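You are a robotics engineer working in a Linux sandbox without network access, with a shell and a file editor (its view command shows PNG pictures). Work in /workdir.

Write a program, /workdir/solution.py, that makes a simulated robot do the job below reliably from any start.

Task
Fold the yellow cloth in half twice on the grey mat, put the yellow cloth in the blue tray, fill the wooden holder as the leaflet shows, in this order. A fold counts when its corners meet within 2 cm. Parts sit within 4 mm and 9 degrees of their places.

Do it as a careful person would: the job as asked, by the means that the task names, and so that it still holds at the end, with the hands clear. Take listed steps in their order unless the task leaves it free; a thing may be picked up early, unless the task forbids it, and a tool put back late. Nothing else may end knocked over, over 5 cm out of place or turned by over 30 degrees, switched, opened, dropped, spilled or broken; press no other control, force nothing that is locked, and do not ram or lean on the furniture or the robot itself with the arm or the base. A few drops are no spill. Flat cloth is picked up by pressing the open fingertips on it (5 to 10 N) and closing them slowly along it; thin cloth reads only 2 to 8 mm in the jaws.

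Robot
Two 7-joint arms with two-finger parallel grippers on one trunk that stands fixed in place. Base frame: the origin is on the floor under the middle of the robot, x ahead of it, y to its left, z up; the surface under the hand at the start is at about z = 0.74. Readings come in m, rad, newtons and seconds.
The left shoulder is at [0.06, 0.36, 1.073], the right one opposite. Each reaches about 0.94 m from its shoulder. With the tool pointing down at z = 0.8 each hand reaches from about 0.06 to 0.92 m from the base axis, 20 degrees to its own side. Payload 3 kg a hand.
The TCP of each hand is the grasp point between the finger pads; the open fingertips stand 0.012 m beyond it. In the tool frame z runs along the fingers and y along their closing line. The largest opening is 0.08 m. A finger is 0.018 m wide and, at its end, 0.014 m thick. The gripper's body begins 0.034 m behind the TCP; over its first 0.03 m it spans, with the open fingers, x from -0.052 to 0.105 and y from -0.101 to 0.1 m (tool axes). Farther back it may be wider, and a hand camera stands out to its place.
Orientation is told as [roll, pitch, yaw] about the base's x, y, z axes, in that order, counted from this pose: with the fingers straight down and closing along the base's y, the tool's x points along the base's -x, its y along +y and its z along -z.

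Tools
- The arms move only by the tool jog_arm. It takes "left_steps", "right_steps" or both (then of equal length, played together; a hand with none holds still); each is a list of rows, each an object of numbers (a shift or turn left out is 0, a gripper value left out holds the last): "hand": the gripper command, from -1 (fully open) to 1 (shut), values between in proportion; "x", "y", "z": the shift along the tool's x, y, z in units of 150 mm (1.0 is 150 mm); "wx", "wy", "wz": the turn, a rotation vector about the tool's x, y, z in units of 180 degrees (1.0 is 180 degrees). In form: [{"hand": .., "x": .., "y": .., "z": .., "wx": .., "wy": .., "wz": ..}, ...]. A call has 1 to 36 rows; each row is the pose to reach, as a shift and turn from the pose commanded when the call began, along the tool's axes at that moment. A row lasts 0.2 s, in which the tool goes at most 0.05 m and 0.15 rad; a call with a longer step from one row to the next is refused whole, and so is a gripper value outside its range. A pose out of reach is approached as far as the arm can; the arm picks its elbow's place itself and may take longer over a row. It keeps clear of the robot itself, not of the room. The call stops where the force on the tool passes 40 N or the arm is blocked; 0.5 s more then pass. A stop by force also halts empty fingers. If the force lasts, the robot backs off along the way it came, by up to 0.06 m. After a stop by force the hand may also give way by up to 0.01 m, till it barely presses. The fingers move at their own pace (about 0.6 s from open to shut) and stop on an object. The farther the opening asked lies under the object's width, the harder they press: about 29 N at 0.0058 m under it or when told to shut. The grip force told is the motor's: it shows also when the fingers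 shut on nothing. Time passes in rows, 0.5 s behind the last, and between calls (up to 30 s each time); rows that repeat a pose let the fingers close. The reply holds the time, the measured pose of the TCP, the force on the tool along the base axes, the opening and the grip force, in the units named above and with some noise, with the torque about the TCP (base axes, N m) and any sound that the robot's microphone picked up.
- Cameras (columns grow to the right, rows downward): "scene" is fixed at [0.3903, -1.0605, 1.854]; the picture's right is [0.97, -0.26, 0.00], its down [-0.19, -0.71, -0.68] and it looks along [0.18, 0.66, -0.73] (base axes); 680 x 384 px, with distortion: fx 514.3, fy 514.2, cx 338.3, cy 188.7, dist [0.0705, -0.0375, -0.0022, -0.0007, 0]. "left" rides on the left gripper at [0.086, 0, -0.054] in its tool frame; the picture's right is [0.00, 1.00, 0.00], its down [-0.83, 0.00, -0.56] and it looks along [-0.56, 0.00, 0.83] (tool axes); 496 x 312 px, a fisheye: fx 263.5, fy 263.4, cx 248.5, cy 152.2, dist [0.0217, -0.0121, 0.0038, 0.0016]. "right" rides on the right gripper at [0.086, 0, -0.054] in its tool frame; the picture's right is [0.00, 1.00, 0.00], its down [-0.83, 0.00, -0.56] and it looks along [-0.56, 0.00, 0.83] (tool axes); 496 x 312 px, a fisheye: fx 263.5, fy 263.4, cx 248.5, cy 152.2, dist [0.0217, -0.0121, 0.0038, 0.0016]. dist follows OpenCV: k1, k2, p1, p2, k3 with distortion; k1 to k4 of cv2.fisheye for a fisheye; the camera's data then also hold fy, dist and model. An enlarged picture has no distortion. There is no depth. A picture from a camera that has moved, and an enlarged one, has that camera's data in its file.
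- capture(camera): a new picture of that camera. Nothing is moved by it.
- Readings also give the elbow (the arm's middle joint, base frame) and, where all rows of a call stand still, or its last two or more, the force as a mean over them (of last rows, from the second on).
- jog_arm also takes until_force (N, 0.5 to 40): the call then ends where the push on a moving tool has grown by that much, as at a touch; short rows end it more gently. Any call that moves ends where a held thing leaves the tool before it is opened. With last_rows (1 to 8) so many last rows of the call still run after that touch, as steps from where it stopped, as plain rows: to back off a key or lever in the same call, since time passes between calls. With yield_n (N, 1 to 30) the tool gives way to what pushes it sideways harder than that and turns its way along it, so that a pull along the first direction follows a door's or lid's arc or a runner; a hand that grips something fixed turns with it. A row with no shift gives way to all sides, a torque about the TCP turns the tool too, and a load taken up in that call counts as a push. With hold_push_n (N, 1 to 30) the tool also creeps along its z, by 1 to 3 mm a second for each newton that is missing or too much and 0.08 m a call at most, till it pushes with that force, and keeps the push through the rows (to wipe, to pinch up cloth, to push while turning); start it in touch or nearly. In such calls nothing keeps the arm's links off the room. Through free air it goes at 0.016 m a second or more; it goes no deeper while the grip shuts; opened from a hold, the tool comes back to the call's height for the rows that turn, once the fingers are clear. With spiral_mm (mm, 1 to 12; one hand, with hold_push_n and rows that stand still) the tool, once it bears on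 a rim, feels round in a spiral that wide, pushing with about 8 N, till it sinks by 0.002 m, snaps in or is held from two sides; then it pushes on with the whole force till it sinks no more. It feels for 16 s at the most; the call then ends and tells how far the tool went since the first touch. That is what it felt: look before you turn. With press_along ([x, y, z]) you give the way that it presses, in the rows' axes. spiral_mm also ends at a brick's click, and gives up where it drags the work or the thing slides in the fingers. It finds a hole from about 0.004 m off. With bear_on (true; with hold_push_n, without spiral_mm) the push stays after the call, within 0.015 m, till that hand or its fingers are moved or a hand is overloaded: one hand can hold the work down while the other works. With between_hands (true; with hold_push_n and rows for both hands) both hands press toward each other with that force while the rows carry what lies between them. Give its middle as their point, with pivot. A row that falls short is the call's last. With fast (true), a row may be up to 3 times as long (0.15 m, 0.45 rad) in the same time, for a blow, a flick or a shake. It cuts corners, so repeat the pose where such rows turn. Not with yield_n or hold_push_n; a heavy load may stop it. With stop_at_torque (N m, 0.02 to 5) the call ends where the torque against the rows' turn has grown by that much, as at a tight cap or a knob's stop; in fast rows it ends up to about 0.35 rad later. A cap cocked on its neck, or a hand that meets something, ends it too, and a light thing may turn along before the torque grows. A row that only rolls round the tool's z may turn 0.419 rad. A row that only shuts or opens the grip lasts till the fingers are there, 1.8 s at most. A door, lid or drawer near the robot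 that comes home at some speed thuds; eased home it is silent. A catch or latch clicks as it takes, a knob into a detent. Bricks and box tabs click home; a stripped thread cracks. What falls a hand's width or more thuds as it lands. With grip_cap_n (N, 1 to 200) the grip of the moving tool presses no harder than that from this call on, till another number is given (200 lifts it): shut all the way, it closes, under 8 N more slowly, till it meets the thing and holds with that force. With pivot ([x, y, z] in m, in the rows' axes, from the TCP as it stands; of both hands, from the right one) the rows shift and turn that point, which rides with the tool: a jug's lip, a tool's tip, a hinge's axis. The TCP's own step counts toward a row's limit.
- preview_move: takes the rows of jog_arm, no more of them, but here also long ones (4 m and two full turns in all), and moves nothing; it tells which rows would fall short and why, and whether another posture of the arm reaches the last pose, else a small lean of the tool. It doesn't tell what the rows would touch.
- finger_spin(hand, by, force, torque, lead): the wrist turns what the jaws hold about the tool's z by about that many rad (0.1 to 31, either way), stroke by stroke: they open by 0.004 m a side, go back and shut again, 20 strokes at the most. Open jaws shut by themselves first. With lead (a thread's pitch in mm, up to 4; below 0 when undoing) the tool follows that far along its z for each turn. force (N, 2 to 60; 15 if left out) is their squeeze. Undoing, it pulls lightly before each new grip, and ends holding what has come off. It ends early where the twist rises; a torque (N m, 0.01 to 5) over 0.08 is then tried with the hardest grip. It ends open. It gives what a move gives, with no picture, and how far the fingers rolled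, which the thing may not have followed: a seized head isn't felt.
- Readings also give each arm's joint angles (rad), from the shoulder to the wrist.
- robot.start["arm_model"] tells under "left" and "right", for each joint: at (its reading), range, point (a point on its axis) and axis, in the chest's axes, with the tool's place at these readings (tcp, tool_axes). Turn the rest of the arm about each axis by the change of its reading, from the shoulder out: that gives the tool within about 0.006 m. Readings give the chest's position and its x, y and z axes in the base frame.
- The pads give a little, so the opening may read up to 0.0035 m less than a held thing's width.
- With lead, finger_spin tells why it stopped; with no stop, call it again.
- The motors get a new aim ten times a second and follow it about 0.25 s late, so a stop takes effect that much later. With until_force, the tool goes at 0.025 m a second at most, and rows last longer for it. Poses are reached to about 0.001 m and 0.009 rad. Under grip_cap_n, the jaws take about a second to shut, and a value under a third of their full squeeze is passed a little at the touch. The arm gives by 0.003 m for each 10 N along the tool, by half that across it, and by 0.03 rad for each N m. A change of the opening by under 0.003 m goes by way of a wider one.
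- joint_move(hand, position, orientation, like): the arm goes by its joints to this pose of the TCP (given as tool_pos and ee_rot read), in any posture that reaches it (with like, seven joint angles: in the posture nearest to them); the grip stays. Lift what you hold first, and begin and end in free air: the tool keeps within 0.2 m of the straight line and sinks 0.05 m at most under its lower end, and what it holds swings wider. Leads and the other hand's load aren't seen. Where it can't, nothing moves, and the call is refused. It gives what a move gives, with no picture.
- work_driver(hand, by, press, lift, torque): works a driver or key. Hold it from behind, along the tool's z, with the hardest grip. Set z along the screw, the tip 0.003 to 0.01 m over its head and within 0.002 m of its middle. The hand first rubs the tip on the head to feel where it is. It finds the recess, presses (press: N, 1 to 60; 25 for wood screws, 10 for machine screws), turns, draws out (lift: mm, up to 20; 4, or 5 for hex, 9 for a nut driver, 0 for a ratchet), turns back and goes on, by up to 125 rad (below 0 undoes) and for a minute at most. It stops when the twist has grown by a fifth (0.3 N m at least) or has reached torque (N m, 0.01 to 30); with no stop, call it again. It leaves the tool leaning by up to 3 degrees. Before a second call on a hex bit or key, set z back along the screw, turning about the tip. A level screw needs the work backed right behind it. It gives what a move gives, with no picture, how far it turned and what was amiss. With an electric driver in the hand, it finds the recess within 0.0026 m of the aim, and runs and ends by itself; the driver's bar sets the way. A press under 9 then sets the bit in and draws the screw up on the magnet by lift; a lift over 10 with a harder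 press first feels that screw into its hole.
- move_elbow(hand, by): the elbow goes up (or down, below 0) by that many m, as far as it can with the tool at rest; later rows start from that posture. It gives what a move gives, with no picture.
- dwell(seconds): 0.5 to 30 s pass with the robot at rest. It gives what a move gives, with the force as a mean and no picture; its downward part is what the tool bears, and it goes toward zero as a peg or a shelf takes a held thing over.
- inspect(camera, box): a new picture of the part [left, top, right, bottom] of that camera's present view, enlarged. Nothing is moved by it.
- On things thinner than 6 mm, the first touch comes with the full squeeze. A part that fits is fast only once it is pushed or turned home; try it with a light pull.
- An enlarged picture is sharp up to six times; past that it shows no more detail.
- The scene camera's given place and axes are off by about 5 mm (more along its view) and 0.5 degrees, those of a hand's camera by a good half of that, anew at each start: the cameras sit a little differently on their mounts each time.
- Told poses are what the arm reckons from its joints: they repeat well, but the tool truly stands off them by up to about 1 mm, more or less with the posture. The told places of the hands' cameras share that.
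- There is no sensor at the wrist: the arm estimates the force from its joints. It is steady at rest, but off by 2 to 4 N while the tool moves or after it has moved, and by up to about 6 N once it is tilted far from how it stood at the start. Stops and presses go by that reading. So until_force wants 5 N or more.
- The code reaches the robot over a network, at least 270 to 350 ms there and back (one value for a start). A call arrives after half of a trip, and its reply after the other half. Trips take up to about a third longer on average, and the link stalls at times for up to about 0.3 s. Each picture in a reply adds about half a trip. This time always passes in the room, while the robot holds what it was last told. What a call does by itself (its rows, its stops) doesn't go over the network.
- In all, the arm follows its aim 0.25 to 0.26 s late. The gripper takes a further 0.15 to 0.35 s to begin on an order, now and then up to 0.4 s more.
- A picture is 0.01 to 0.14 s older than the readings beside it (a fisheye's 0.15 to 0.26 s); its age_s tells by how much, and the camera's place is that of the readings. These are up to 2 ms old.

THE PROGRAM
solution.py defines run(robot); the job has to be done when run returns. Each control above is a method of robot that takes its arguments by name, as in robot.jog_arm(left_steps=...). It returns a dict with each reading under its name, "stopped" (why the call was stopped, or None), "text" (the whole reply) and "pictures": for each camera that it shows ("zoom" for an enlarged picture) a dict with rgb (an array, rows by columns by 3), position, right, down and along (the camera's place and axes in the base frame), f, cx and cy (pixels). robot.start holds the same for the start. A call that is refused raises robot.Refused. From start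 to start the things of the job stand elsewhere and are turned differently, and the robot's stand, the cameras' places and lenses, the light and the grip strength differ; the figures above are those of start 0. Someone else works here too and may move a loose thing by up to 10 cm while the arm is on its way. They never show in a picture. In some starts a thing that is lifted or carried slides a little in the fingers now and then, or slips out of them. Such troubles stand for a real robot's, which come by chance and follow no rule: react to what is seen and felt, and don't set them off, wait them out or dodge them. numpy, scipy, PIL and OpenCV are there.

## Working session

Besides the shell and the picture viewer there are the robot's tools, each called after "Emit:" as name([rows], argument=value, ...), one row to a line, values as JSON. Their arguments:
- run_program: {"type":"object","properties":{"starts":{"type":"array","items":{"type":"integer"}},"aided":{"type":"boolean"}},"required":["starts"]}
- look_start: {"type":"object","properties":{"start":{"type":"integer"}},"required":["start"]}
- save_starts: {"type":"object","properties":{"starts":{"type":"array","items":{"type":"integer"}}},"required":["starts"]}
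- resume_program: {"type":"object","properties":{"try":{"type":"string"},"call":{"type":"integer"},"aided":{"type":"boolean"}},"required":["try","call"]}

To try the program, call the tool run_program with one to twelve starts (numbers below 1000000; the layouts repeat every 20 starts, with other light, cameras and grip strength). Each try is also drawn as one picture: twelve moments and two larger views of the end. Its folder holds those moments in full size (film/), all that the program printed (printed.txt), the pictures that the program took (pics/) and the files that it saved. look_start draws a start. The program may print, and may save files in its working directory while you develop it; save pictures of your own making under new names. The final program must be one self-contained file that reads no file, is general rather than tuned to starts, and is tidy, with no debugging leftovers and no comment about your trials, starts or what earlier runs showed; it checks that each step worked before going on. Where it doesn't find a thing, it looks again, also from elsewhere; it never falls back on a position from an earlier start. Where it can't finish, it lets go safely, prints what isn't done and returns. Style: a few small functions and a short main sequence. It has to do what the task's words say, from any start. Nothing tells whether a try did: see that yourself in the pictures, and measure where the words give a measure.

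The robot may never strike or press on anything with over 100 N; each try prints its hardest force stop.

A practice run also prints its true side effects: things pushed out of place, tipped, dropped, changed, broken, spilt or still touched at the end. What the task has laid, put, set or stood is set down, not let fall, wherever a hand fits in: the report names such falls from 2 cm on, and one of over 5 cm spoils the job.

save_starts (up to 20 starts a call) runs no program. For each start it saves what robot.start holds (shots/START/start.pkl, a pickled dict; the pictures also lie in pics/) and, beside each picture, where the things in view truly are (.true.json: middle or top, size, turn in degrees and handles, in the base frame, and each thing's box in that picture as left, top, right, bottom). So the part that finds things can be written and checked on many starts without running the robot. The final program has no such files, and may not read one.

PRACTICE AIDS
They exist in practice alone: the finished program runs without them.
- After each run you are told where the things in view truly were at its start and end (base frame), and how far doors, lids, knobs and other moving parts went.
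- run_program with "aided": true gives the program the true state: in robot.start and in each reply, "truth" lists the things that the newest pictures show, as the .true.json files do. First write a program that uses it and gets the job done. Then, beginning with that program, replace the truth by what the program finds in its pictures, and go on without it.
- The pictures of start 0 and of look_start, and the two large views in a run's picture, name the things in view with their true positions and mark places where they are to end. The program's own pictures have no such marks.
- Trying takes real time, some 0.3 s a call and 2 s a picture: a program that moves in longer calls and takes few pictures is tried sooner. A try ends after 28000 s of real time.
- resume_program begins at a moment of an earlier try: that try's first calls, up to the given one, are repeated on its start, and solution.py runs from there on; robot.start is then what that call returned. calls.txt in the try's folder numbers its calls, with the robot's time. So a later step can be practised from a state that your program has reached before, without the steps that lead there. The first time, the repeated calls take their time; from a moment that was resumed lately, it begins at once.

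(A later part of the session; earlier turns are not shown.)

```bash
cd /workdir && wc -l src/*.py && cat build.sh
```

```text
  167 src/a_base.py
  141 src/b_view.py
  237 src/c_cell.py
  317 src/d_parts.py
   36 src/dbg.py
   32 src/e1.py
   18 src/e2.py
   58 src/e3.py
   11 src/e4.py
   68 src/e5.py
   22 src/e6.py
   13 src/e7.py
   27 src/e8.py
  349 src/e_cloth.py
   34 src/f_main.py
  119 src/xlib.py
 1649 total
#!/bin/bash
# build.sh [final | extra-file]  : joins src/[a-f]_*.py into solution.py
cd /workdir
if [ "$1" = final ]; then cat src/[a-f]_*.py | grep -v '#dbg$' > solution.py
else cat src/[a-f]_*.py src/dbg.py $1 > solution.py; fi
python3 -c "import ast;ast.parse(open('solution.py').read())"
```

```bash
cd /workdir && cat src/a_base.py src/b_view.py
```

```text
"""Folds the yellow cloth twice, lays it in the blue tray and fills the wooden holder.

Lengths are in metres and angles in degrees, in the base frame.
A hand pose is (x, y, z, yaw, lean_x, lean_y, opening); the lean is the way the fingers point.
A thing's place is (x, y, z, yaw, tip, spin): its middle, and turns about its z, y and z.
"""
import cv2
import numpy as np
from scipy.spatial import cKDTree
from scipy.spatial.transform import Rotation

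MAT = 0.74
TIPS = 0.012
HANDS = ("left", "right")
SIDE = {"left": 1, "right": -1}
FINGERS_DOWN = np.diag([-1.0, 1.0, -1.0])


class Trouble(Exception):
    """A step did not work."""


# ---------------------------------------------------------------- geometry

def vec(*parts):
    return np.hstack(parts).astype(float)


def norm(v):
    return np.linalg.norm(v, axis=-1)


def unit(v):
    return v / (norm(v)[..., None] + 1e-12)


def way(angle):
    return np.stack([np.cos(np.radians(angle)), np.sin(np.radians(angle))], -1)


def bearing(v):
    return np.degrees(np.arctan2(v[..., 1], v[..., 0]))


def wrap(angle, near=0.0, period=360.0):
    return near + (angle - near + period / 2) % period - period / 2


def grid(*axes):
    return np.stack(np.meshgrid(*axes, indexing="ij"), -1).reshape(-1, len(axes)).astype(float)


def leaning(lean):
    return Rotation.from_rotvec(np.radians([lean[1], -lean[0], 0])).as_matrix()


def tool_axes(pose):
    return leaning(pose[4:6]) @ Rotation.from_euler("z", pose[3], degrees=True).as_matrix() @ FINGERS_DOWN


def hand_pose(hand, position, axes, opening):
    """The pose of a tool with these axes; its yaw is counted within the wrist's range."""
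    lean = unit(axes[:2, 2]) * np.degrees(np.arccos(np.clip(-axes[2, 2], -1, 1)))
    yaw = bearing((leaning(lean).T @ axes @ FINGERS_DOWN)[:2, 0])
    return vec(position, wrap(yaw, easy_yaw(hand, position)), lean, opening)


def shoulder(hand):
    return vec(0.06, 0.36 * SIDE[hand], 1.073)


def easy_yaw(hand, position):
    """The yaw in the middle of the wrist's range."""
    return bearing(position[:2] - shoulder(hand)[:2]) - 45 * SIDE[hand]


def arm_length(hand, pose):
    """How far the wrist is from the shoulder."""
    along = tool_axes(pose)[:, 2]
    flange = pose[:3] - 0.207 * along - shoulder(hand)
    return norm(flange - 0.088 * unit(flange - along * (flange @ along)))


def within_reach(hand, pose):
    return 0.27 < arm_length(hand, pose) < 0.706 and abs(pose[3] - easy_yaw(hand, pose)) < 140


def moved(pose, by=(0, 0), up=0.0, z=None, opening=None):
    """A copy of a pose, shifted, set to a height or given another opening."""
    pose = np.array(pose, float)
    pose[:2] += by
    pose[2] = pose[2] + up if z is None else z
    if opening is not None:
        pose[6] = opening
    return pose


def placed(points, places):
    """A thing's own points in the base frame, for one place or for many."""
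    places = np.asarray(places, float)
    axes = Rotation.from_euler("ZYZ", places[..., 3:6], degrees=True).as_matrix()
    return places[..., None, :3] + points @ np.swapaxes(axes, -1, -2)


def turned(*profile):
    """Points on the rims of a round solid, from its (height, radius) pairs."""
    return np.array([vec(r * way(a), z) for z, r in profile for a in range(0, 360, 20)])


def block(x, y, z):
    return grid([-x / 2, x / 2], [-y / 2, y / 2], [0, z])


# ---------------------------------------------------------------- the things of the job

class Thing:
    """A rigid thing: the convex solids it shows, by colour, points that fill it, and where it was last seen."""

    def __init__(self, name, height, radius, solids, bulk=None, **facts):
        if bulk is None:
            rims = np.vstack([points for _, points in solids] + [turned((height, 0.002))])
            bulk = np.vstack([rims[rims[:, 2] > 0][::2] * (1, 1, k) for k in np.linspace(0, 1, 7)])
        self.name, self.height, self.radius = name, height, radius
        self.solids = [(tone, points - (0, 0, height / 2)) for tone, points in solids]
        self.bulk = bulk - (0, 0, height / 2)
        self.place = self.label = self.period = None
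        self.seated = False
        self.__dict__.update(facts)


def make_parts():
    """The parts in the leaflet's order. A pocket is (x, y, radius or half sides), a label (colour, low, high)."""
    return [
        Thing("oil bottle", 0.094, 0.0135,
              [("yellow", turned((0, 0.0135), (0.059, 0.0135), (0.067, 0.008))),
               ("red", turned((0.067, 0.008), (0.076, 0.008)))],
              pocket=(0.024, -0.066, 0.015), grip=0.073, grip_width=0.018, label=("yellow", 0.025, 0.047)),
        Thing("cleaner bottle", 0.1, 0.0185,
              [("blue", turned((0, 0.0185), (0.072, 0.0185), (0.083, 0.0105))),
               ("white", turned((0.083, 0.0105), (0.1, 0.0105)))],
              pocket=(0.022, -0.012, 0.02), grip=0.091, grip_width=0.023, label=("blue", 0.028, 0.058)),
        Thing("finger cot jar", 0.058, 0.025,
              [("white", turned((0, 0.024), (0.058, 0.025))), ("white", turned((0.058, 0.0248)))],
              pocket=(0.0, 0.052, 0.0255), grip=0.05, grip_width=0.05, label=("green", 0.031, 0.042)),
        Thing("deburring stone", 0.075, 0.0135,
              [("orange", block(0.0115, 0.0245, 0.075))],
              pocket=(-0.0305, -0.012, 0.007, 0.0135), grip=0.063, grip_width=0.025, period=180),
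        Thing("dusting brush", 0.094, 0.0115,
              [("black", turned((0, 0.0085), (0.053, 0.0085))),
               ("brown", turned((0.066, 0.008), (0.086, 0.0115), (0.094, 0.008)))],
              pocket=(-0.026, -0.066, 0.01), grip=0.064, grip_width=0.02),
    ]


def make_box(name, tone, x, y, period):
    top = grid(np.linspace(-x / 2, x / 2, 13), np.linspace(-y / 2, y / 2, 13), [0.014, 0.028])
    return Thing(name, 0.028, np.hypot(x, y) / 2, [(tone, block(x, y, 0.028))], top, period=period)


def make_leaflet():
    def sheet(across, upward):
        return np.array([(0.084 * (k - 1), y, 0.265 * k) for y, k in grid(across, upward)])

    return Thing("leaflet", 0.265, 0.23, [("white", sheet([-0.21, 0.21], [0, 1]))],
                 sheet(np.linspace(-0.25, 0.25, 26), np.linspace(0, 1, 14)), period=360)


# ---------------------------------------------------------------- pictures

def ramp(x, zero, one):
    return np.clip((x - zero) / (one - zero), 0, 1).astype(np.float32)


def tones(rgb):
    """Maps from 0 to 1 for the colours of the job, balanced against the grey of the mat."""
    image = cv2.GaussianBlur(rgb.astype(np.float32), (0, 0), 0.6) + 1
    upper = image[:len(image) * 2 // 3].reshape(-1, 3)
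    grey = upper[(upper.min(1) > 0.72 * upper.max(1)) & (upper.max(1) > 50)]
    image /= np.median(grey if len(grey) > 500 else image[-8:].reshape(-1, 3), 0)
    hue, sat, val = cv2.split(cv2.cvtColor(image, cv2.COLOR_RGB2HSV))
    hue = (hue + 60) % 360 - 60

    def band(low, high, soft):
        return ramp(hue, low - soft, low) * ramp(hue, high + soft, high) * ramp(val, 0.15, 0.35)

    return {"yellow": band(40, 62, 4) * ramp(sat, 0.2, 0.6), "blue": band(195, 235, 10) * ramp(sat, 0.2, 0.55),
            "red": band(-20, 10, 12) * ramp(sat, 0.2, 0.6), "orange": band(14, 26, 4) * ramp(sat, 0.25, 0.65),
            "wood": band(27, 37, 4) * ramp(sat, 0.15, 0.42), "green": band(65, 130, 15) * ramp(sat, 0.1, 0.22),
            "brown": band(15, 38, 8) * ramp(sat, 0.06, 0.26) * ramp(val, 1.45, 1.1),
            "white": ramp(val, 0.9, 1.9) * ramp(sat, 0.45, 0.3),
            "black": ramp(val, 0.7, 0.25) * ramp(sat * val, 0.25, 0.1),
            "grey": ramp(sat, 0.3, 0.15) * ramp(val, 0.3, 0.55), "light": np.log(image[..., 0])}


class View:
    """A picture of a hand camera, with the camera's place set right by its measured offset on the mount."""

    def __init__(self, picture, opening, mount):
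        told_place, told_axes, offset = mount
        self.lens, self.opening = picture, opening
        self.axes = np.array([picture[k] for k in ("right", "down", "along")])
        self.tool = self.axes.T @ told_axes
        self.tcp = picture["position"] - self.tool @ told_place
        self.eye = picture["position"] + self.tool @ offset
        self.tones = tones(picture["rgb"])
        self.tones["clear"] = np.ones(picture["rgb"].shape[:2], np.float32)
        for side in (1, -1):
            finger = [(x, side * (self.opening / 2 + y), z) for x in (-0.012, 0.012) for y, z in
                      ((-0.003, 0.013), (0.016, 0.013), (-0.003, -0.01), (0.012, -0.034), (0.04, -0.034))]
            self.cover(self.tcp + finger @ self.tool.T)
        for y in np.arange(-0.1, 0.09, 0.02):
            self.cover(self.tcp + grid([-0.03, 0.03], [y, y + 0.021], [-0.03]) @ self.tool.T)

    def cover(self, solid):
        """Marks the pixels that a convex solid hides."""
        cv2.fillConvexPoly(self.tones["clear"], cv2.convexHull(self.pixels(solid).round().astype(np.int32)), 0)

    def pixels(self, points):
        lens, local = self.lens, (points - self.eye) @ self.axes.T
        off = np.hypot(local[..., 0], local[..., 1]) + 1e-9
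        angle = np.arctan2(off, local[..., 2])
        scale = angle * np.polyval(vec(lens["dist"][::-1], 1), np.minimum(angle, 1.4) ** 2) / off
        return local[..., :2] * scale[..., None] * (lens["f"], lens["fy"]) + (lens["cx"], lens["cy"])

    def read(self, tone, pixels):
        flat = np.float32(pixels).reshape(-1, 2)
        rows = np.resize(flat, (len(flat) // 256 + 1, 256, 2))
        return cv2.remap(self.tones[tone], rows, None, cv2.INTER_LINEAR).ravel()[:len(flat)].reshape(pixels.shape[:-1])

    def at(self, tone, points):
        return self.read(tone, self.pixels(points))


def mount_offset(view):
    """How far the camera sits off its told place, in tool axes, from the edges of the black finger pads."""
    half, long, short = view.opening / 2, np.linspace(-0.005, 0.006, 8), np.linspace(0.002, 0.006, 5)
    edges = np.vstack([grid([0.0096], [half + 0.0081], long, [0], [1], [0]),
                       grid(long + 0.002, [half + 0.0067], [-0.008], [0], [1], [0]),
                       grid([0.0096], half + short, [0.0078], [0], [0], [1]),
                       grid([-0.0054], half + short, [-0.008], [0], [0], [-1])])
    edges = np.vstack([edges, edges * (1, -1, 1, 1, -1, 1)])
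    view.tones["pad"] = ramp(view.lens["rgb"].max(2).astype(float), 95, 25)

    def score(offsets, gap):
        points = edges[:, :3] - offsets[:, None]
        inner, outer = (view.at("pad", view.tcp + (points + k * edges[:, 3:]) @ view.tool.T) for k in (-gap, gap))
        return (inner - outer).mean(1)

    span = np.arange(-0.012, 0.0121, 0.0015)
    return best_fit(score, grid(span, span, span), np.eye(3) * 0.001, 0.002, 0.0004)[0]


def best_fit(score, guesses, steps, gap, fine_gap):
    """Climbs from the best guesses by ever smaller steps; score(candidates, gap) compares across edges."""
    moves = grid(*[[0, -1, 1]] * len(steps)) @ steps
    found = []
    for best in guesses[np.argsort(-score(guesses, gap))[:3]]:
        for scale in 0.7 ** np.arange(11):
            trials = best + moves * scale
            best = trials[score(trials, max(gap * scale, fine_gap)).argmax()]
        found.append((best, score(best[None], max(gap / 2, fine_gap))[0]))
    return max(found, key=lambda pair: pair[1])


def outline_contrast(view, tone, solids, gap):
    """Sum of how much more of a colour lies just inside each solid's outline than just outside, and its weight."""
    corners = view.pixels(solids)
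    hull = np.take_along_axis(corners, (corners @ way(np.arange(0, 360, 15)).T).argmax(1)[..., None], 1)
    sides = np.roll(hull, -1, 1) - hull
    reach = np.maximum(gap * view.lens["f"] / norm(solids.mean(1) - view.eye), 0.8)
    outward = (unit(sides)[..., ::-1] * (1, -1) * reach[:, None, None])[:, :, None]
    count = 4 if solids.shape[1] > 8 else 12
    points = hull[:, :, None] + sides[:, :, None] * ((np.arange(count) + 0.5) / count)[:, None]
    weight = norm(sides)[..., None] / count / (norm(sides).sum(1)[:, None, None] + 1e-6)
    weight = weight * view.read("clear", points - outward) * view.read("clear", points + outward)
    contrast = view.read(tone, points - outward) - view.read(tone, points + outward)
    return (weight * contrast).sum((1, 2)), weight.sum((1, 2))


def likeness(views, thing, places, gap):
    """How well the pictures show the thing at each of these places, from 0 to 1."""
    marks = []
    for tone, points in thing.solids:
        total, weight = np.sum([outline_contrast(view, tone, placed(points, places), gap) for view in views], 0)
        marks.append(np.maximum(total / (weight + 0.2), 1e-3))
    return np.exp(np.mean(np.log(marks), 0))


def search(views, thing, middle, span, lying=False):
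    """The best place for a thing that stands or lies on the mat within span (x, y) of middle, and its likeness."""
    step = 0.005 if thing.radius < 0.05 else 0.016
    period = 360 if lying else thing.period
    yaws = range(0, 360, 20) if lying else {None: [0], 180: range(-90, 90, 20)}.get(period, range(-40, 41, 10))
    spots = grid(*(m + np.arange(-s, s + 1e-6, step) for m, s in zip(middle, span)), [0])
    height = (0.006 if thing.period else thing.radius) if lying else thing.height / 2
    guesses = []
    for yaw in yaws:
        place, hint = vec(0, 0, MAT + height, yaw, 90 * lying, 0), 1
        for tone, points in thing.solids:
            probes = points.mean(0) + (0.6 * (points - points.mean(0)) if step > 0.01 else np.zeros((1, 3)))
            hint *= 1e-3 + sum(view.at(tone, spots[:, None] + placed(probes, place)).mean(1) for view in views)
        guesses.append(np.c_[hint, place + np.pad(spots, ((0, 0), (0, 3)))])
    guesses = np.vstack(guesses)
    steps = np.diag([step, step, 0, 8, 0, 0])[[0, 1, 3][:2 + (period is not None)]] * 0.7
    return best_fit(lambda trials, gap: likeness(views, thing, trials, gap),
                    guesses[np.argsort(-guesses[:, 0])[:1500], 1:], steps, step, 0.0007)
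```

```bash
cd /workdir && cat src/c_cell.py src/f_main.py src/dbg.py x1.py
```

```text
# ---------------------------------------------------------------- the robot and its surroundings

class Cell:
    """The robot, its last readings and what is known of the things before it."""

    def __init__(self, robot):
        self.robot, self.now = robot, robot.dwell(seconds=0.5)
        self.opening = {hand: self.now[hand + "_width"] for hand in HANDS}
        self.mounts = {hand: self.measure_mount(hand) for hand in HANDS}
        self.parts = make_parts()
        self.holder = make_box("wooden holder", "wood", 0.11, 0.19, 360)
        self.tray = make_box("blue tray", "blue", 0.213, 0.213, 90)
        self.leaflet = make_leaflet()
        self.things = self.parts + [self.holder, self.tray, self.leaflet]
        self.front = self.right_end = self.lane = None
        self.cloth, self.folds = np.zeros((0, 2)), 0

    def pose(self, hand):
        axes = Rotation.from_euler("xyz", self.now[hand + "_ee_rot"]).as_matrix() @ FINGERS_DOWN
        return hand_pose(hand, np.array(self.now[hand + "_tool_pos"]), axes, self.opening[hand])

    def width(self, hand):
        return self.now[hand + "_width"]

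    def measure_mount(self, hand):
        picture, pose = self.robot.capture(camera=hand)["pictures"][hand], self.pose(hand)
        tool = tool_axes(pose)
        told = (picture["position"] - pose[:3]) @ tool, np.array([picture[k] for k in ("right", "down", "along")]) @ tool
        return [*told, np.zeros(3)]

    def look(self, hand):
        view = View(self.robot.capture(camera=hand)["pictures"][hand], self.width(hand), self.mounts[hand])
        keep(self, hand, view)  #dbg
        return view

    def move(self, paths, step=0.04, **options):
        """Takes one hand or both through their poses. Tells whether they got to the last one."""
        tracks = rows_along({hand: [self.pose(hand), *path] for hand, path in paths.items()}, step)
        while len(next(iter(tracks.values()))):
            count = min(int(np.argmax(np.append(abs(track[:36, 3] - track[0, 3]) > 150, True))) for track in tracks.values())
            goal = {hand: track[count - 1] for hand, track in tracks.items()}
            self.now = self.robot.jog_arm(**{hand + "_steps": self.rows(hand, track[:count])
                                             for hand, track in tracks.items()}, **options)
            tracks = {hand: track[count:] for hand, track in tracks.items()}
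            if self.now["stopped"]:
                if "as was asked" not in self.now["stopped"]: log(self, "STOP", self.now["stopped"])  #dbg
                return False
            if not options and not self.is_at(goal, 0.004):
                log(self, "LAG", [np.round(p - self.pose(h), 3)[:6].tolist() for h, p in goal.items()], [l for l in self.now["text"].split("\n") if "row" in l or "short" in l], goal, [self.now[h + "_joint angles"] for h in goal])  #dbg
                self.now = self.robot.dwell(seconds=0.5)
                if not self.is_at(goal, 0.012):
                    log(self, "SHORT", [np.round(p - self.pose(h), 3)[:6].tolist() for h, p in goal.items()])  #dbg
                    return False
        return True

    def is_at(self, goal, slack):
        return all(norm((self.pose(hand) - pose)[:6] * vec(1, 1, 1, [0.002] * 3)) < slack for hand, pose in goal.items())

    def rows(self, hand, track):
        start, rows = self.pose(hand), []
        axes = tool_axes(start)
        for pose in track:
            turn = Rotation.from_matrix(axes.T @ tool_axes(pose)).as_rotvec() / np.pi
            values = vec((pose - start)[:3] @ axes / 0.15, turn, np.clip(1 - pose[6] / 0.04, -1, 1))
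            rows.append(dict(zip(("x", "y", "z", "wx", "wy", "wz", "hand"), values.tolist())))
        self.opening[hand] = track[-1, 6]
        return rows

    def unwind(self, *hands):
        """Untwists an arm that is up in free air, if it has wound itself up."""
        for hand in hands:
            joints = self.now[hand + "_joint angles"]
            if abs(joints[2]) > 1.7 or abs(joints[4]) > 1.8:
                log(self, "UNWIND", hand, joints)  #dbg
                self.now = self.robot.joint_move(hand=hand, position=self.now[hand + "_tool_pos"], orientation=self.now[hand + "_ee_rot"],
                                                 like=[0, 0, 0, joints[3], 0, abs(joints[5]), joints[4] + joints[6]])
                log(self, "UNWOUND", self.now[hand + "_joint angles"])  #dbg

    def must_move(self, paths, step=0.04):
        if not self.move(paths, step):
            raise Trouble("a hand did not get to where it was sent")

    def obstacles(self, *but):
        return np.vstack([placed(thing.bulk, thing.place) for thing in self.things
                          if thing.place is not None and thing not in but] + [np.zeros((1, 3))])

    def route(self, hand, goal, height, load=None):
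        """Up, across and down to a pose, at the first height from the given one on at which the way is free."""
        start, points = self.pose(hand), self.obstacles(load and load[0])
        if load:
            points = np.vstack([points, np.c_[self.cloth, np.full(len(self.cloth), MAT + 0.05)]])
        for z in np.append(np.arange(max(height, goal[2]), 1.08, 0.02), max(1.08, goal[2])):
            ends = [stretched(hand, moved(start, z=max(z, start[2]))), moved(goal, z=z)]
            if all(clearance(pose, points, load and load[1]) > 0.01 for pose in np.linspace(*ends, 16)[1:]):
                break
        return ends + [goal]

    def go(self, hand, goal, height=MAT + 0.14, load=None):
        self.must_move({hand: self.route(hand, goal, height, load)})


def rows_along(paths, step):
    """Cuts paths of equal length into rows that the arms can do, all hands in time with each other."""
    tracks = {hand: [] for hand in paths}
    for leg in range(1, len(next(iter(paths.values())))):
        changes = [path[leg] - path[leg - 1] for path in paths.values()]
        count = max(max(norm(c[:3]) / step, norm(c[3:6]) / 7, abs(c[6]) / max(2 * step, 0.005)) for c in changes)
        for hand, path in paths.items():
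            tracks[hand].extend(np.linspace(path[leg - 1], path[leg], int(np.ceil(count - 0.01).clip(1)) + 1)[1:])
    return {hand: np.array(track) for hand, track in tracks.items()}


def clearance(pose, points, load=None):
    """The least distance from the gripper, and from what it carries (points in tool axes), to the given points."""
    half = pose[6] / 2
    boxes = [((-0.010, half, -0.010), (0.010, half + 0.015, TIPS)), ((-0.012, half, -0.034), (0.012, half + 0.027, -0.010)),
             ((-0.034, 0, -0.2), (0.034, 0.101, -0.034)), ((-0.052, 0, -0.2), (0.105, 0.05, -0.034))]
    if load is not None:
        boxes.append((load.min(0), load.max(0)))
    local = (points[norm(points[:, :2] - pose[:2]) < 0.25] - pose[:3]) @ tool_axes(pose)
    local[:, 1] = abs(local[:, 1])
    return min(norm(local - local.clip(low, high)).min(initial=0.1) for low, high in boxes)


def lowest_point(pose):
    """The height of the lowest corner of the gripper's body."""
    return pose[2] + (grid([-0.052, 0.105], [-0.1, 0.1], [-0.034]) @ tool_axes(pose)[2]).min()


def stretched(hand, pose):
    """The pose, with as much lean away from the shoulder, or toward it, as the arm needs to get there."""
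    outward = unit(pose[:2] - shoulder(hand)[:2]) * np.sign(arm_length(hand, pose) - 0.5)
    trials = [pose + vec(0, 0, 0, 0, outward * lean, 0) for lean in range(0, 23, 2)]
    least = 0.33 if pose[2] > 0.9 else 0
    return next((trial for trial in trials if least < arm_length(hand, trial) < 0.706), trials[-1])


def rest_pose(hand):
    return vec(0.42, 0.48 * SIDE[hand], 1.05, 0, 0, 0, 0.08)


def park(cell, *hands):
    cell.must_move({hand: cell.route(hand, rest_pose(hand), 1.05) for hand in hands})
    cell.unwind(*hands)


def high_views(cell, x, left_y, right_y):
    """A picture of the mat by each hand, from high up."""
    goals = {"left": vec(x, left_y, 1.1, 0, -15, 0, 0.08), "right": vec(x, right_y, 1.1, 0, -15, 0, 0.08)}
    cell.must_move({hand: cell.route(hand, stretched(hand, goal), 1.1) for hand, goal in goals.items()})
    return [cell.look(hand) for hand in HANDS]


def survey_views(cell, shift=0.0):
    x = min(cell.front + 0.18, 0.67) + shift / 2
    return high_views(cell, x, 0.4 + shift, -0.1 + shift) + high_views(cell, x, 0.12 + shift, -0.42 + shift)


def mat_edge(views, axis, span, other):
    """Where along x (axis 0) or y (axis 1) the picture steps from dark up to the grey of the mat."""
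    marks = np.arange(*span, 0.002)
    points = grid(marks, np.linspace(*other, 60), [MAT])[:, [axis, 1 - axis, 2]].reshape(len(marks), 60, 3)
    total = weight = 0
    for view in views:
        light, clear = view.at("light", points), view.at("clear", points)
        shown = clear[4:] * clear[:-4]
        total += (shown * np.tanh(3 * (light[4:] - light[:-4])) * view.at("grey", points[4:])).sum(1)
        weight += shown.sum(1)
    steps = total / (weight + 10)
    return marks[np.flatnonzero(steps > 0.7 * steps.max()).max() + 1]


def find(cell, thing, views, middle=None, span=(0.13, 0.13), least=0.28):
    """Looks for a thing around its last place, standing or lying, and notes where it is."""
    middle = thing.place[:2] if middle is None else middle
    place, mark = search(views, thing, middle, span)
    if mark < 0.4 and thing in cell.parts:
        lying, lying_mark = search(views, thing, middle, span, True)
        if lying_mark - 0.08 > mark:
            place, mark = lying, lying_mark - 0.08
    seen(cell, thing, place, mark)  #dbg
    if mark >= least:
        thing.place = place
    return mark >= least


def survey(cell):
    """Measures the cameras' offsets, the mat's edges and where everything stands."""
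    views = high_views(cell, 0.52, 0.3, -0.1)
    for hand, view in zip(HANDS, views):
        cell.mounts[hand][2] = mount_offset(view)
        view.eye += view.tool @ cell.mounts[hand][2]
    cell.front = mat_edge(views, 0, (0.3, 0.72), (-0.3, 0.55))
    views = survey_views(cell)
    cell.right_end = mat_edge(views, 1, (-0.8, -0.3), (cell.front + 0.02, cell.front + 0.25))
    log(cell, "edges", cell.front, cell.right_end, [cell.mounts[hand][2] for hand in HANDS])  #dbg
    find_all(cell, cell.things, views)
    cell.cloth = cloth_outline(cell, views)


def find_all(cell, things, views=None):
    """Searches the whole mat for these things, and again from elsewhere for those that don't show."""
    regions = {cell.tray: ((0.27, 0.35), (0.3, 0.35)), cell.leaflet: ((0.5, -0.25), (0.16, 0.3))}
    for shift in (0.0, 0.07, -0.07):
        views = views if views and not shift else survey_views(cell, shift)
        missing = []
        for thing in things:
            middle, span = regions.get(thing, ((0.22, -0.2), (0.22, 0.45)))
            if not find(cell, thing, views, vec(middle) + (cell.front, 0), span):
                missing.append(thing)
        if not missing:
            return
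        things = missing
    raise Trouble(f"the {things[0].name} is nowhere to be seen")


def notice_changes(cell, view, *but):
    """Follows loose things that should show in a picture at their places and don't."""
    for thing in cell.parts + [cell.holder, cell.tray]:
        if thing not in but and not thing.seated and view.at("clear", placed(thing.bulk, thing.place)).mean() > 0.7:
            if likeness([view], thing, thing.place[None], 0.006)[0] < 0.25:
                find(cell, thing, [view], least=0.45)


def look_at(cell, hand, spot, yaw, z=MAT + 0.145):
    """A picture of a spot from close above, from about the side that the yaw gives."""
    points = cell.obstacles()
    trials = [(abs(turn) + 400 * back + 600 * up, wrap(yaw + turn, easy_yaw(hand, spot)), back, up)
              for turn in range(-180, 180, 20) for back in (0, 0.04, 0.08, 0.14) for up in (0, 0.05, 0.15)]
    for _, yaw, back, up in sorted(trials):
        pose = stretched(hand, vec(spot - 0.01 * way(yaw) - back * unit(spot - shoulder(hand)[:2]), z + up, yaw, 0, 0, 0.08))
        if within_reach(hand, pose) and clearance(pose, points) > 0.02:
            cell.go(hand, pose)
            return cell.look(hand)
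    raise Trouble("there is no place to look from")


# ---------------------------------------------------------------- the job

def free_hands(cell):
    """Sets down whatever is held, opens the hands and lifts them clear."""
    for hand in HANDS:
        if cell.opening[hand] < 0.005:
            if cell.width(hand) > 0.0008 and cell.pose(hand)[0] > cell.front:
                cell.move({hand: [moved(cell.pose(hand), z=MAT + 0.03)]}, 0.01, until_force=6)
            cell.move({hand: [moved(cell.pose(hand), opening=cell.width(hand) + 0.02)] * 3})
        cell.move({hand: [moved(cell.pose(hand), z=max(cell.pose(hand)[2], MAT + 0.16))]}, 0.03)


def persist(cell, tries, failure, step, *args):
    """Repeats a step till it reports success."""
    for _ in range(tries):
        try:
            if step(cell, *args):
                return
        except (Trouble, cell.robot.Refused) as trouble:
            print("Trying again:", trouble)
            log(cell, "TROUBLE", trouble)  #dbg
            free_hands(cell)
    raise Trouble(failure)


def run(robot):
    cell = Cell(robot)
    try:
        survey(cell)
        fill_holder(cell)
    except (Trouble, robot.Refused) as trouble:
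        print("Not done:", trouble)
        free_hands(cell)
    park(cell, *HANDS)
import pickle, time
np.set_printoptions(precision=4, suppress=True, linewidth=250)
_T = {}; _N = [0]
def truth(cell, name):
    for t in cell.now.get("truth", []): _T[t["name"]] = t
    return {k: v for k, v in _T.get(name, {}).items() if k not in ("name", "box", "size")}
def log(cell, *a):
    with open("log.txt", "a") as f: print(f"[{cell.now['t']:.0f} v{_N[0]-1}]", *a, file=f)
def seen(cell, thing, place, mark):
    t = truth(cell, thing.name)
    log(cell, "seen", thing.name, place[:5], round(float(mark), 2), "err", np.round((place[:2] - t["centre"][:2]) * 1e3, 1) if t else "")
def keep(cell, hand, view):
    with open("views.pkl", "ab") as f: pickle.dump((view.lens, view.opening, cell.mounts[hand], cell.now["t"], cell.now.get("truth")), f)
    _N[0] += 1
VAR = {}
def cloth_truth(cell):
    t = truth(cell, "yellow cloth")
    if "own_corners" not in t: return ""
    c = np.array(t["own_corners"]); o = np.round((c - (0, 0, MAT)) * 1e3).astype(int)
    d = np.sort([norm(c[i] - c[j]) * 1e3 for i in range(4) for j in range(i)]).round()
    return f"| {' '.join('%d,%d,%d' % tuple(p) for p in o)} top {(t['top_z'] - MAT) * 1e3:.0f} open {t['lies_open']} d {d[0]:.0f} {d[1]:.0f} {d[5]:.0f}"
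_P = []
def peek(cell, centre=None, size=0.2, label=""):
    if "scene" not in _T: _T["scene"] = cell.robot.capture(camera="scene")["pictures"]["scene"]
    s = _T["scene"]; c = vec(truth(cell, "yellow cloth")["centre"] if centre is None else centre)
    l = np.array([s[k] for k in ("right", "down", "along")]) @ (c - s["position"]); u, v, h = s["cx"] + s["f"] * l[0] / l[2], s["cy"] + s["f"] * l[1] / l[2], s["f"] * size / l[2]
    im = cell.robot.inspect(camera="scene", box=[int(u - h), int(v - h * .8), int(u + h), int(v + h * .8)])["pictures"]["zoom"]["rgb"]
    show(im, label)
def show(im, label=""):
    h, w = im.shape[:2]; k = min(w, int(h * 1.25)); im = cv2.resize(np.ascontiguousarray(im[:, (w - k) // 2:(w + k) // 2, ::-1]), (300, 240), interpolation=cv2.INTER_AREA)
    cv2.putText(im, label, (2, 14), 0, .5, (0, 0, 255), 1); _P.append(im); p = _P + [im * 0] * (-len(_P) % 4)
    cv2.imwrite("peek.png", np.vstack([np.hstack(p[i:i + 4]) for i in range(0, len(p), 4)]))
def top(cell, hand="left", label="top"):
    v = cell.look(hand); t = truth(cell, "yellow cloth"); m = vec(t["centre"]); h = max(.11, abs(np.array(t["own_corners"]) - m)[:, :2].max() + .02)
    show(cv2.remap(v.lens["rgb"], v.pixels(grid(m[0] + np.linspace(h, -h, 240), m[1] + np.linspace(h, -h, 300) * 1.25, [MAT + .004]).reshape(240, 300, 3)).astype(np.float32), None, 1), label)
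    return v

def cloth_run(cell):
    try:
        for k in range(6):
            look_at_cloth(cell)
            if cell.folds == 2:
                stow(cell); look_at_cloth(cell); break
            elif cell.folds == 1: fold_again(cell)
            elif lies_open(cell): fold_once(cell)
            elif k < 2: spread(cell, .019)
            else: break
    except (Trouble, cell.robot.Refused) as t:
        print("Not done:", t); log(cell, "TROUBLE", t); cell.look("left"); cell.look("right")

def run(robot):
    if "resumed" in globals():
        cell = resumed(robot); cell.front = VAR["front"]; cell.lane = VAR["lane"]; cell.folds = VAR.get("folds", 0)
        return cloth_run(cell)
    rng = np.random.default_rng(int(robot.start["left_tool_pos"][0] * 1e4))
    VAR.update(over=.02, flip=int(round(robot.start["pictures"]["left"]["f"] * 10)) % 2)
    cell = Cell(robot); log(cell, "VAR", VAR)
    survey(cell)
    look_at_cloth(cell)
    persist(cell, 3, "lane", lambda c: clear_lane(c) or True)
    look_at_cloth(cell)
    feel_edge(cell)
    cloth_run(cell)
```

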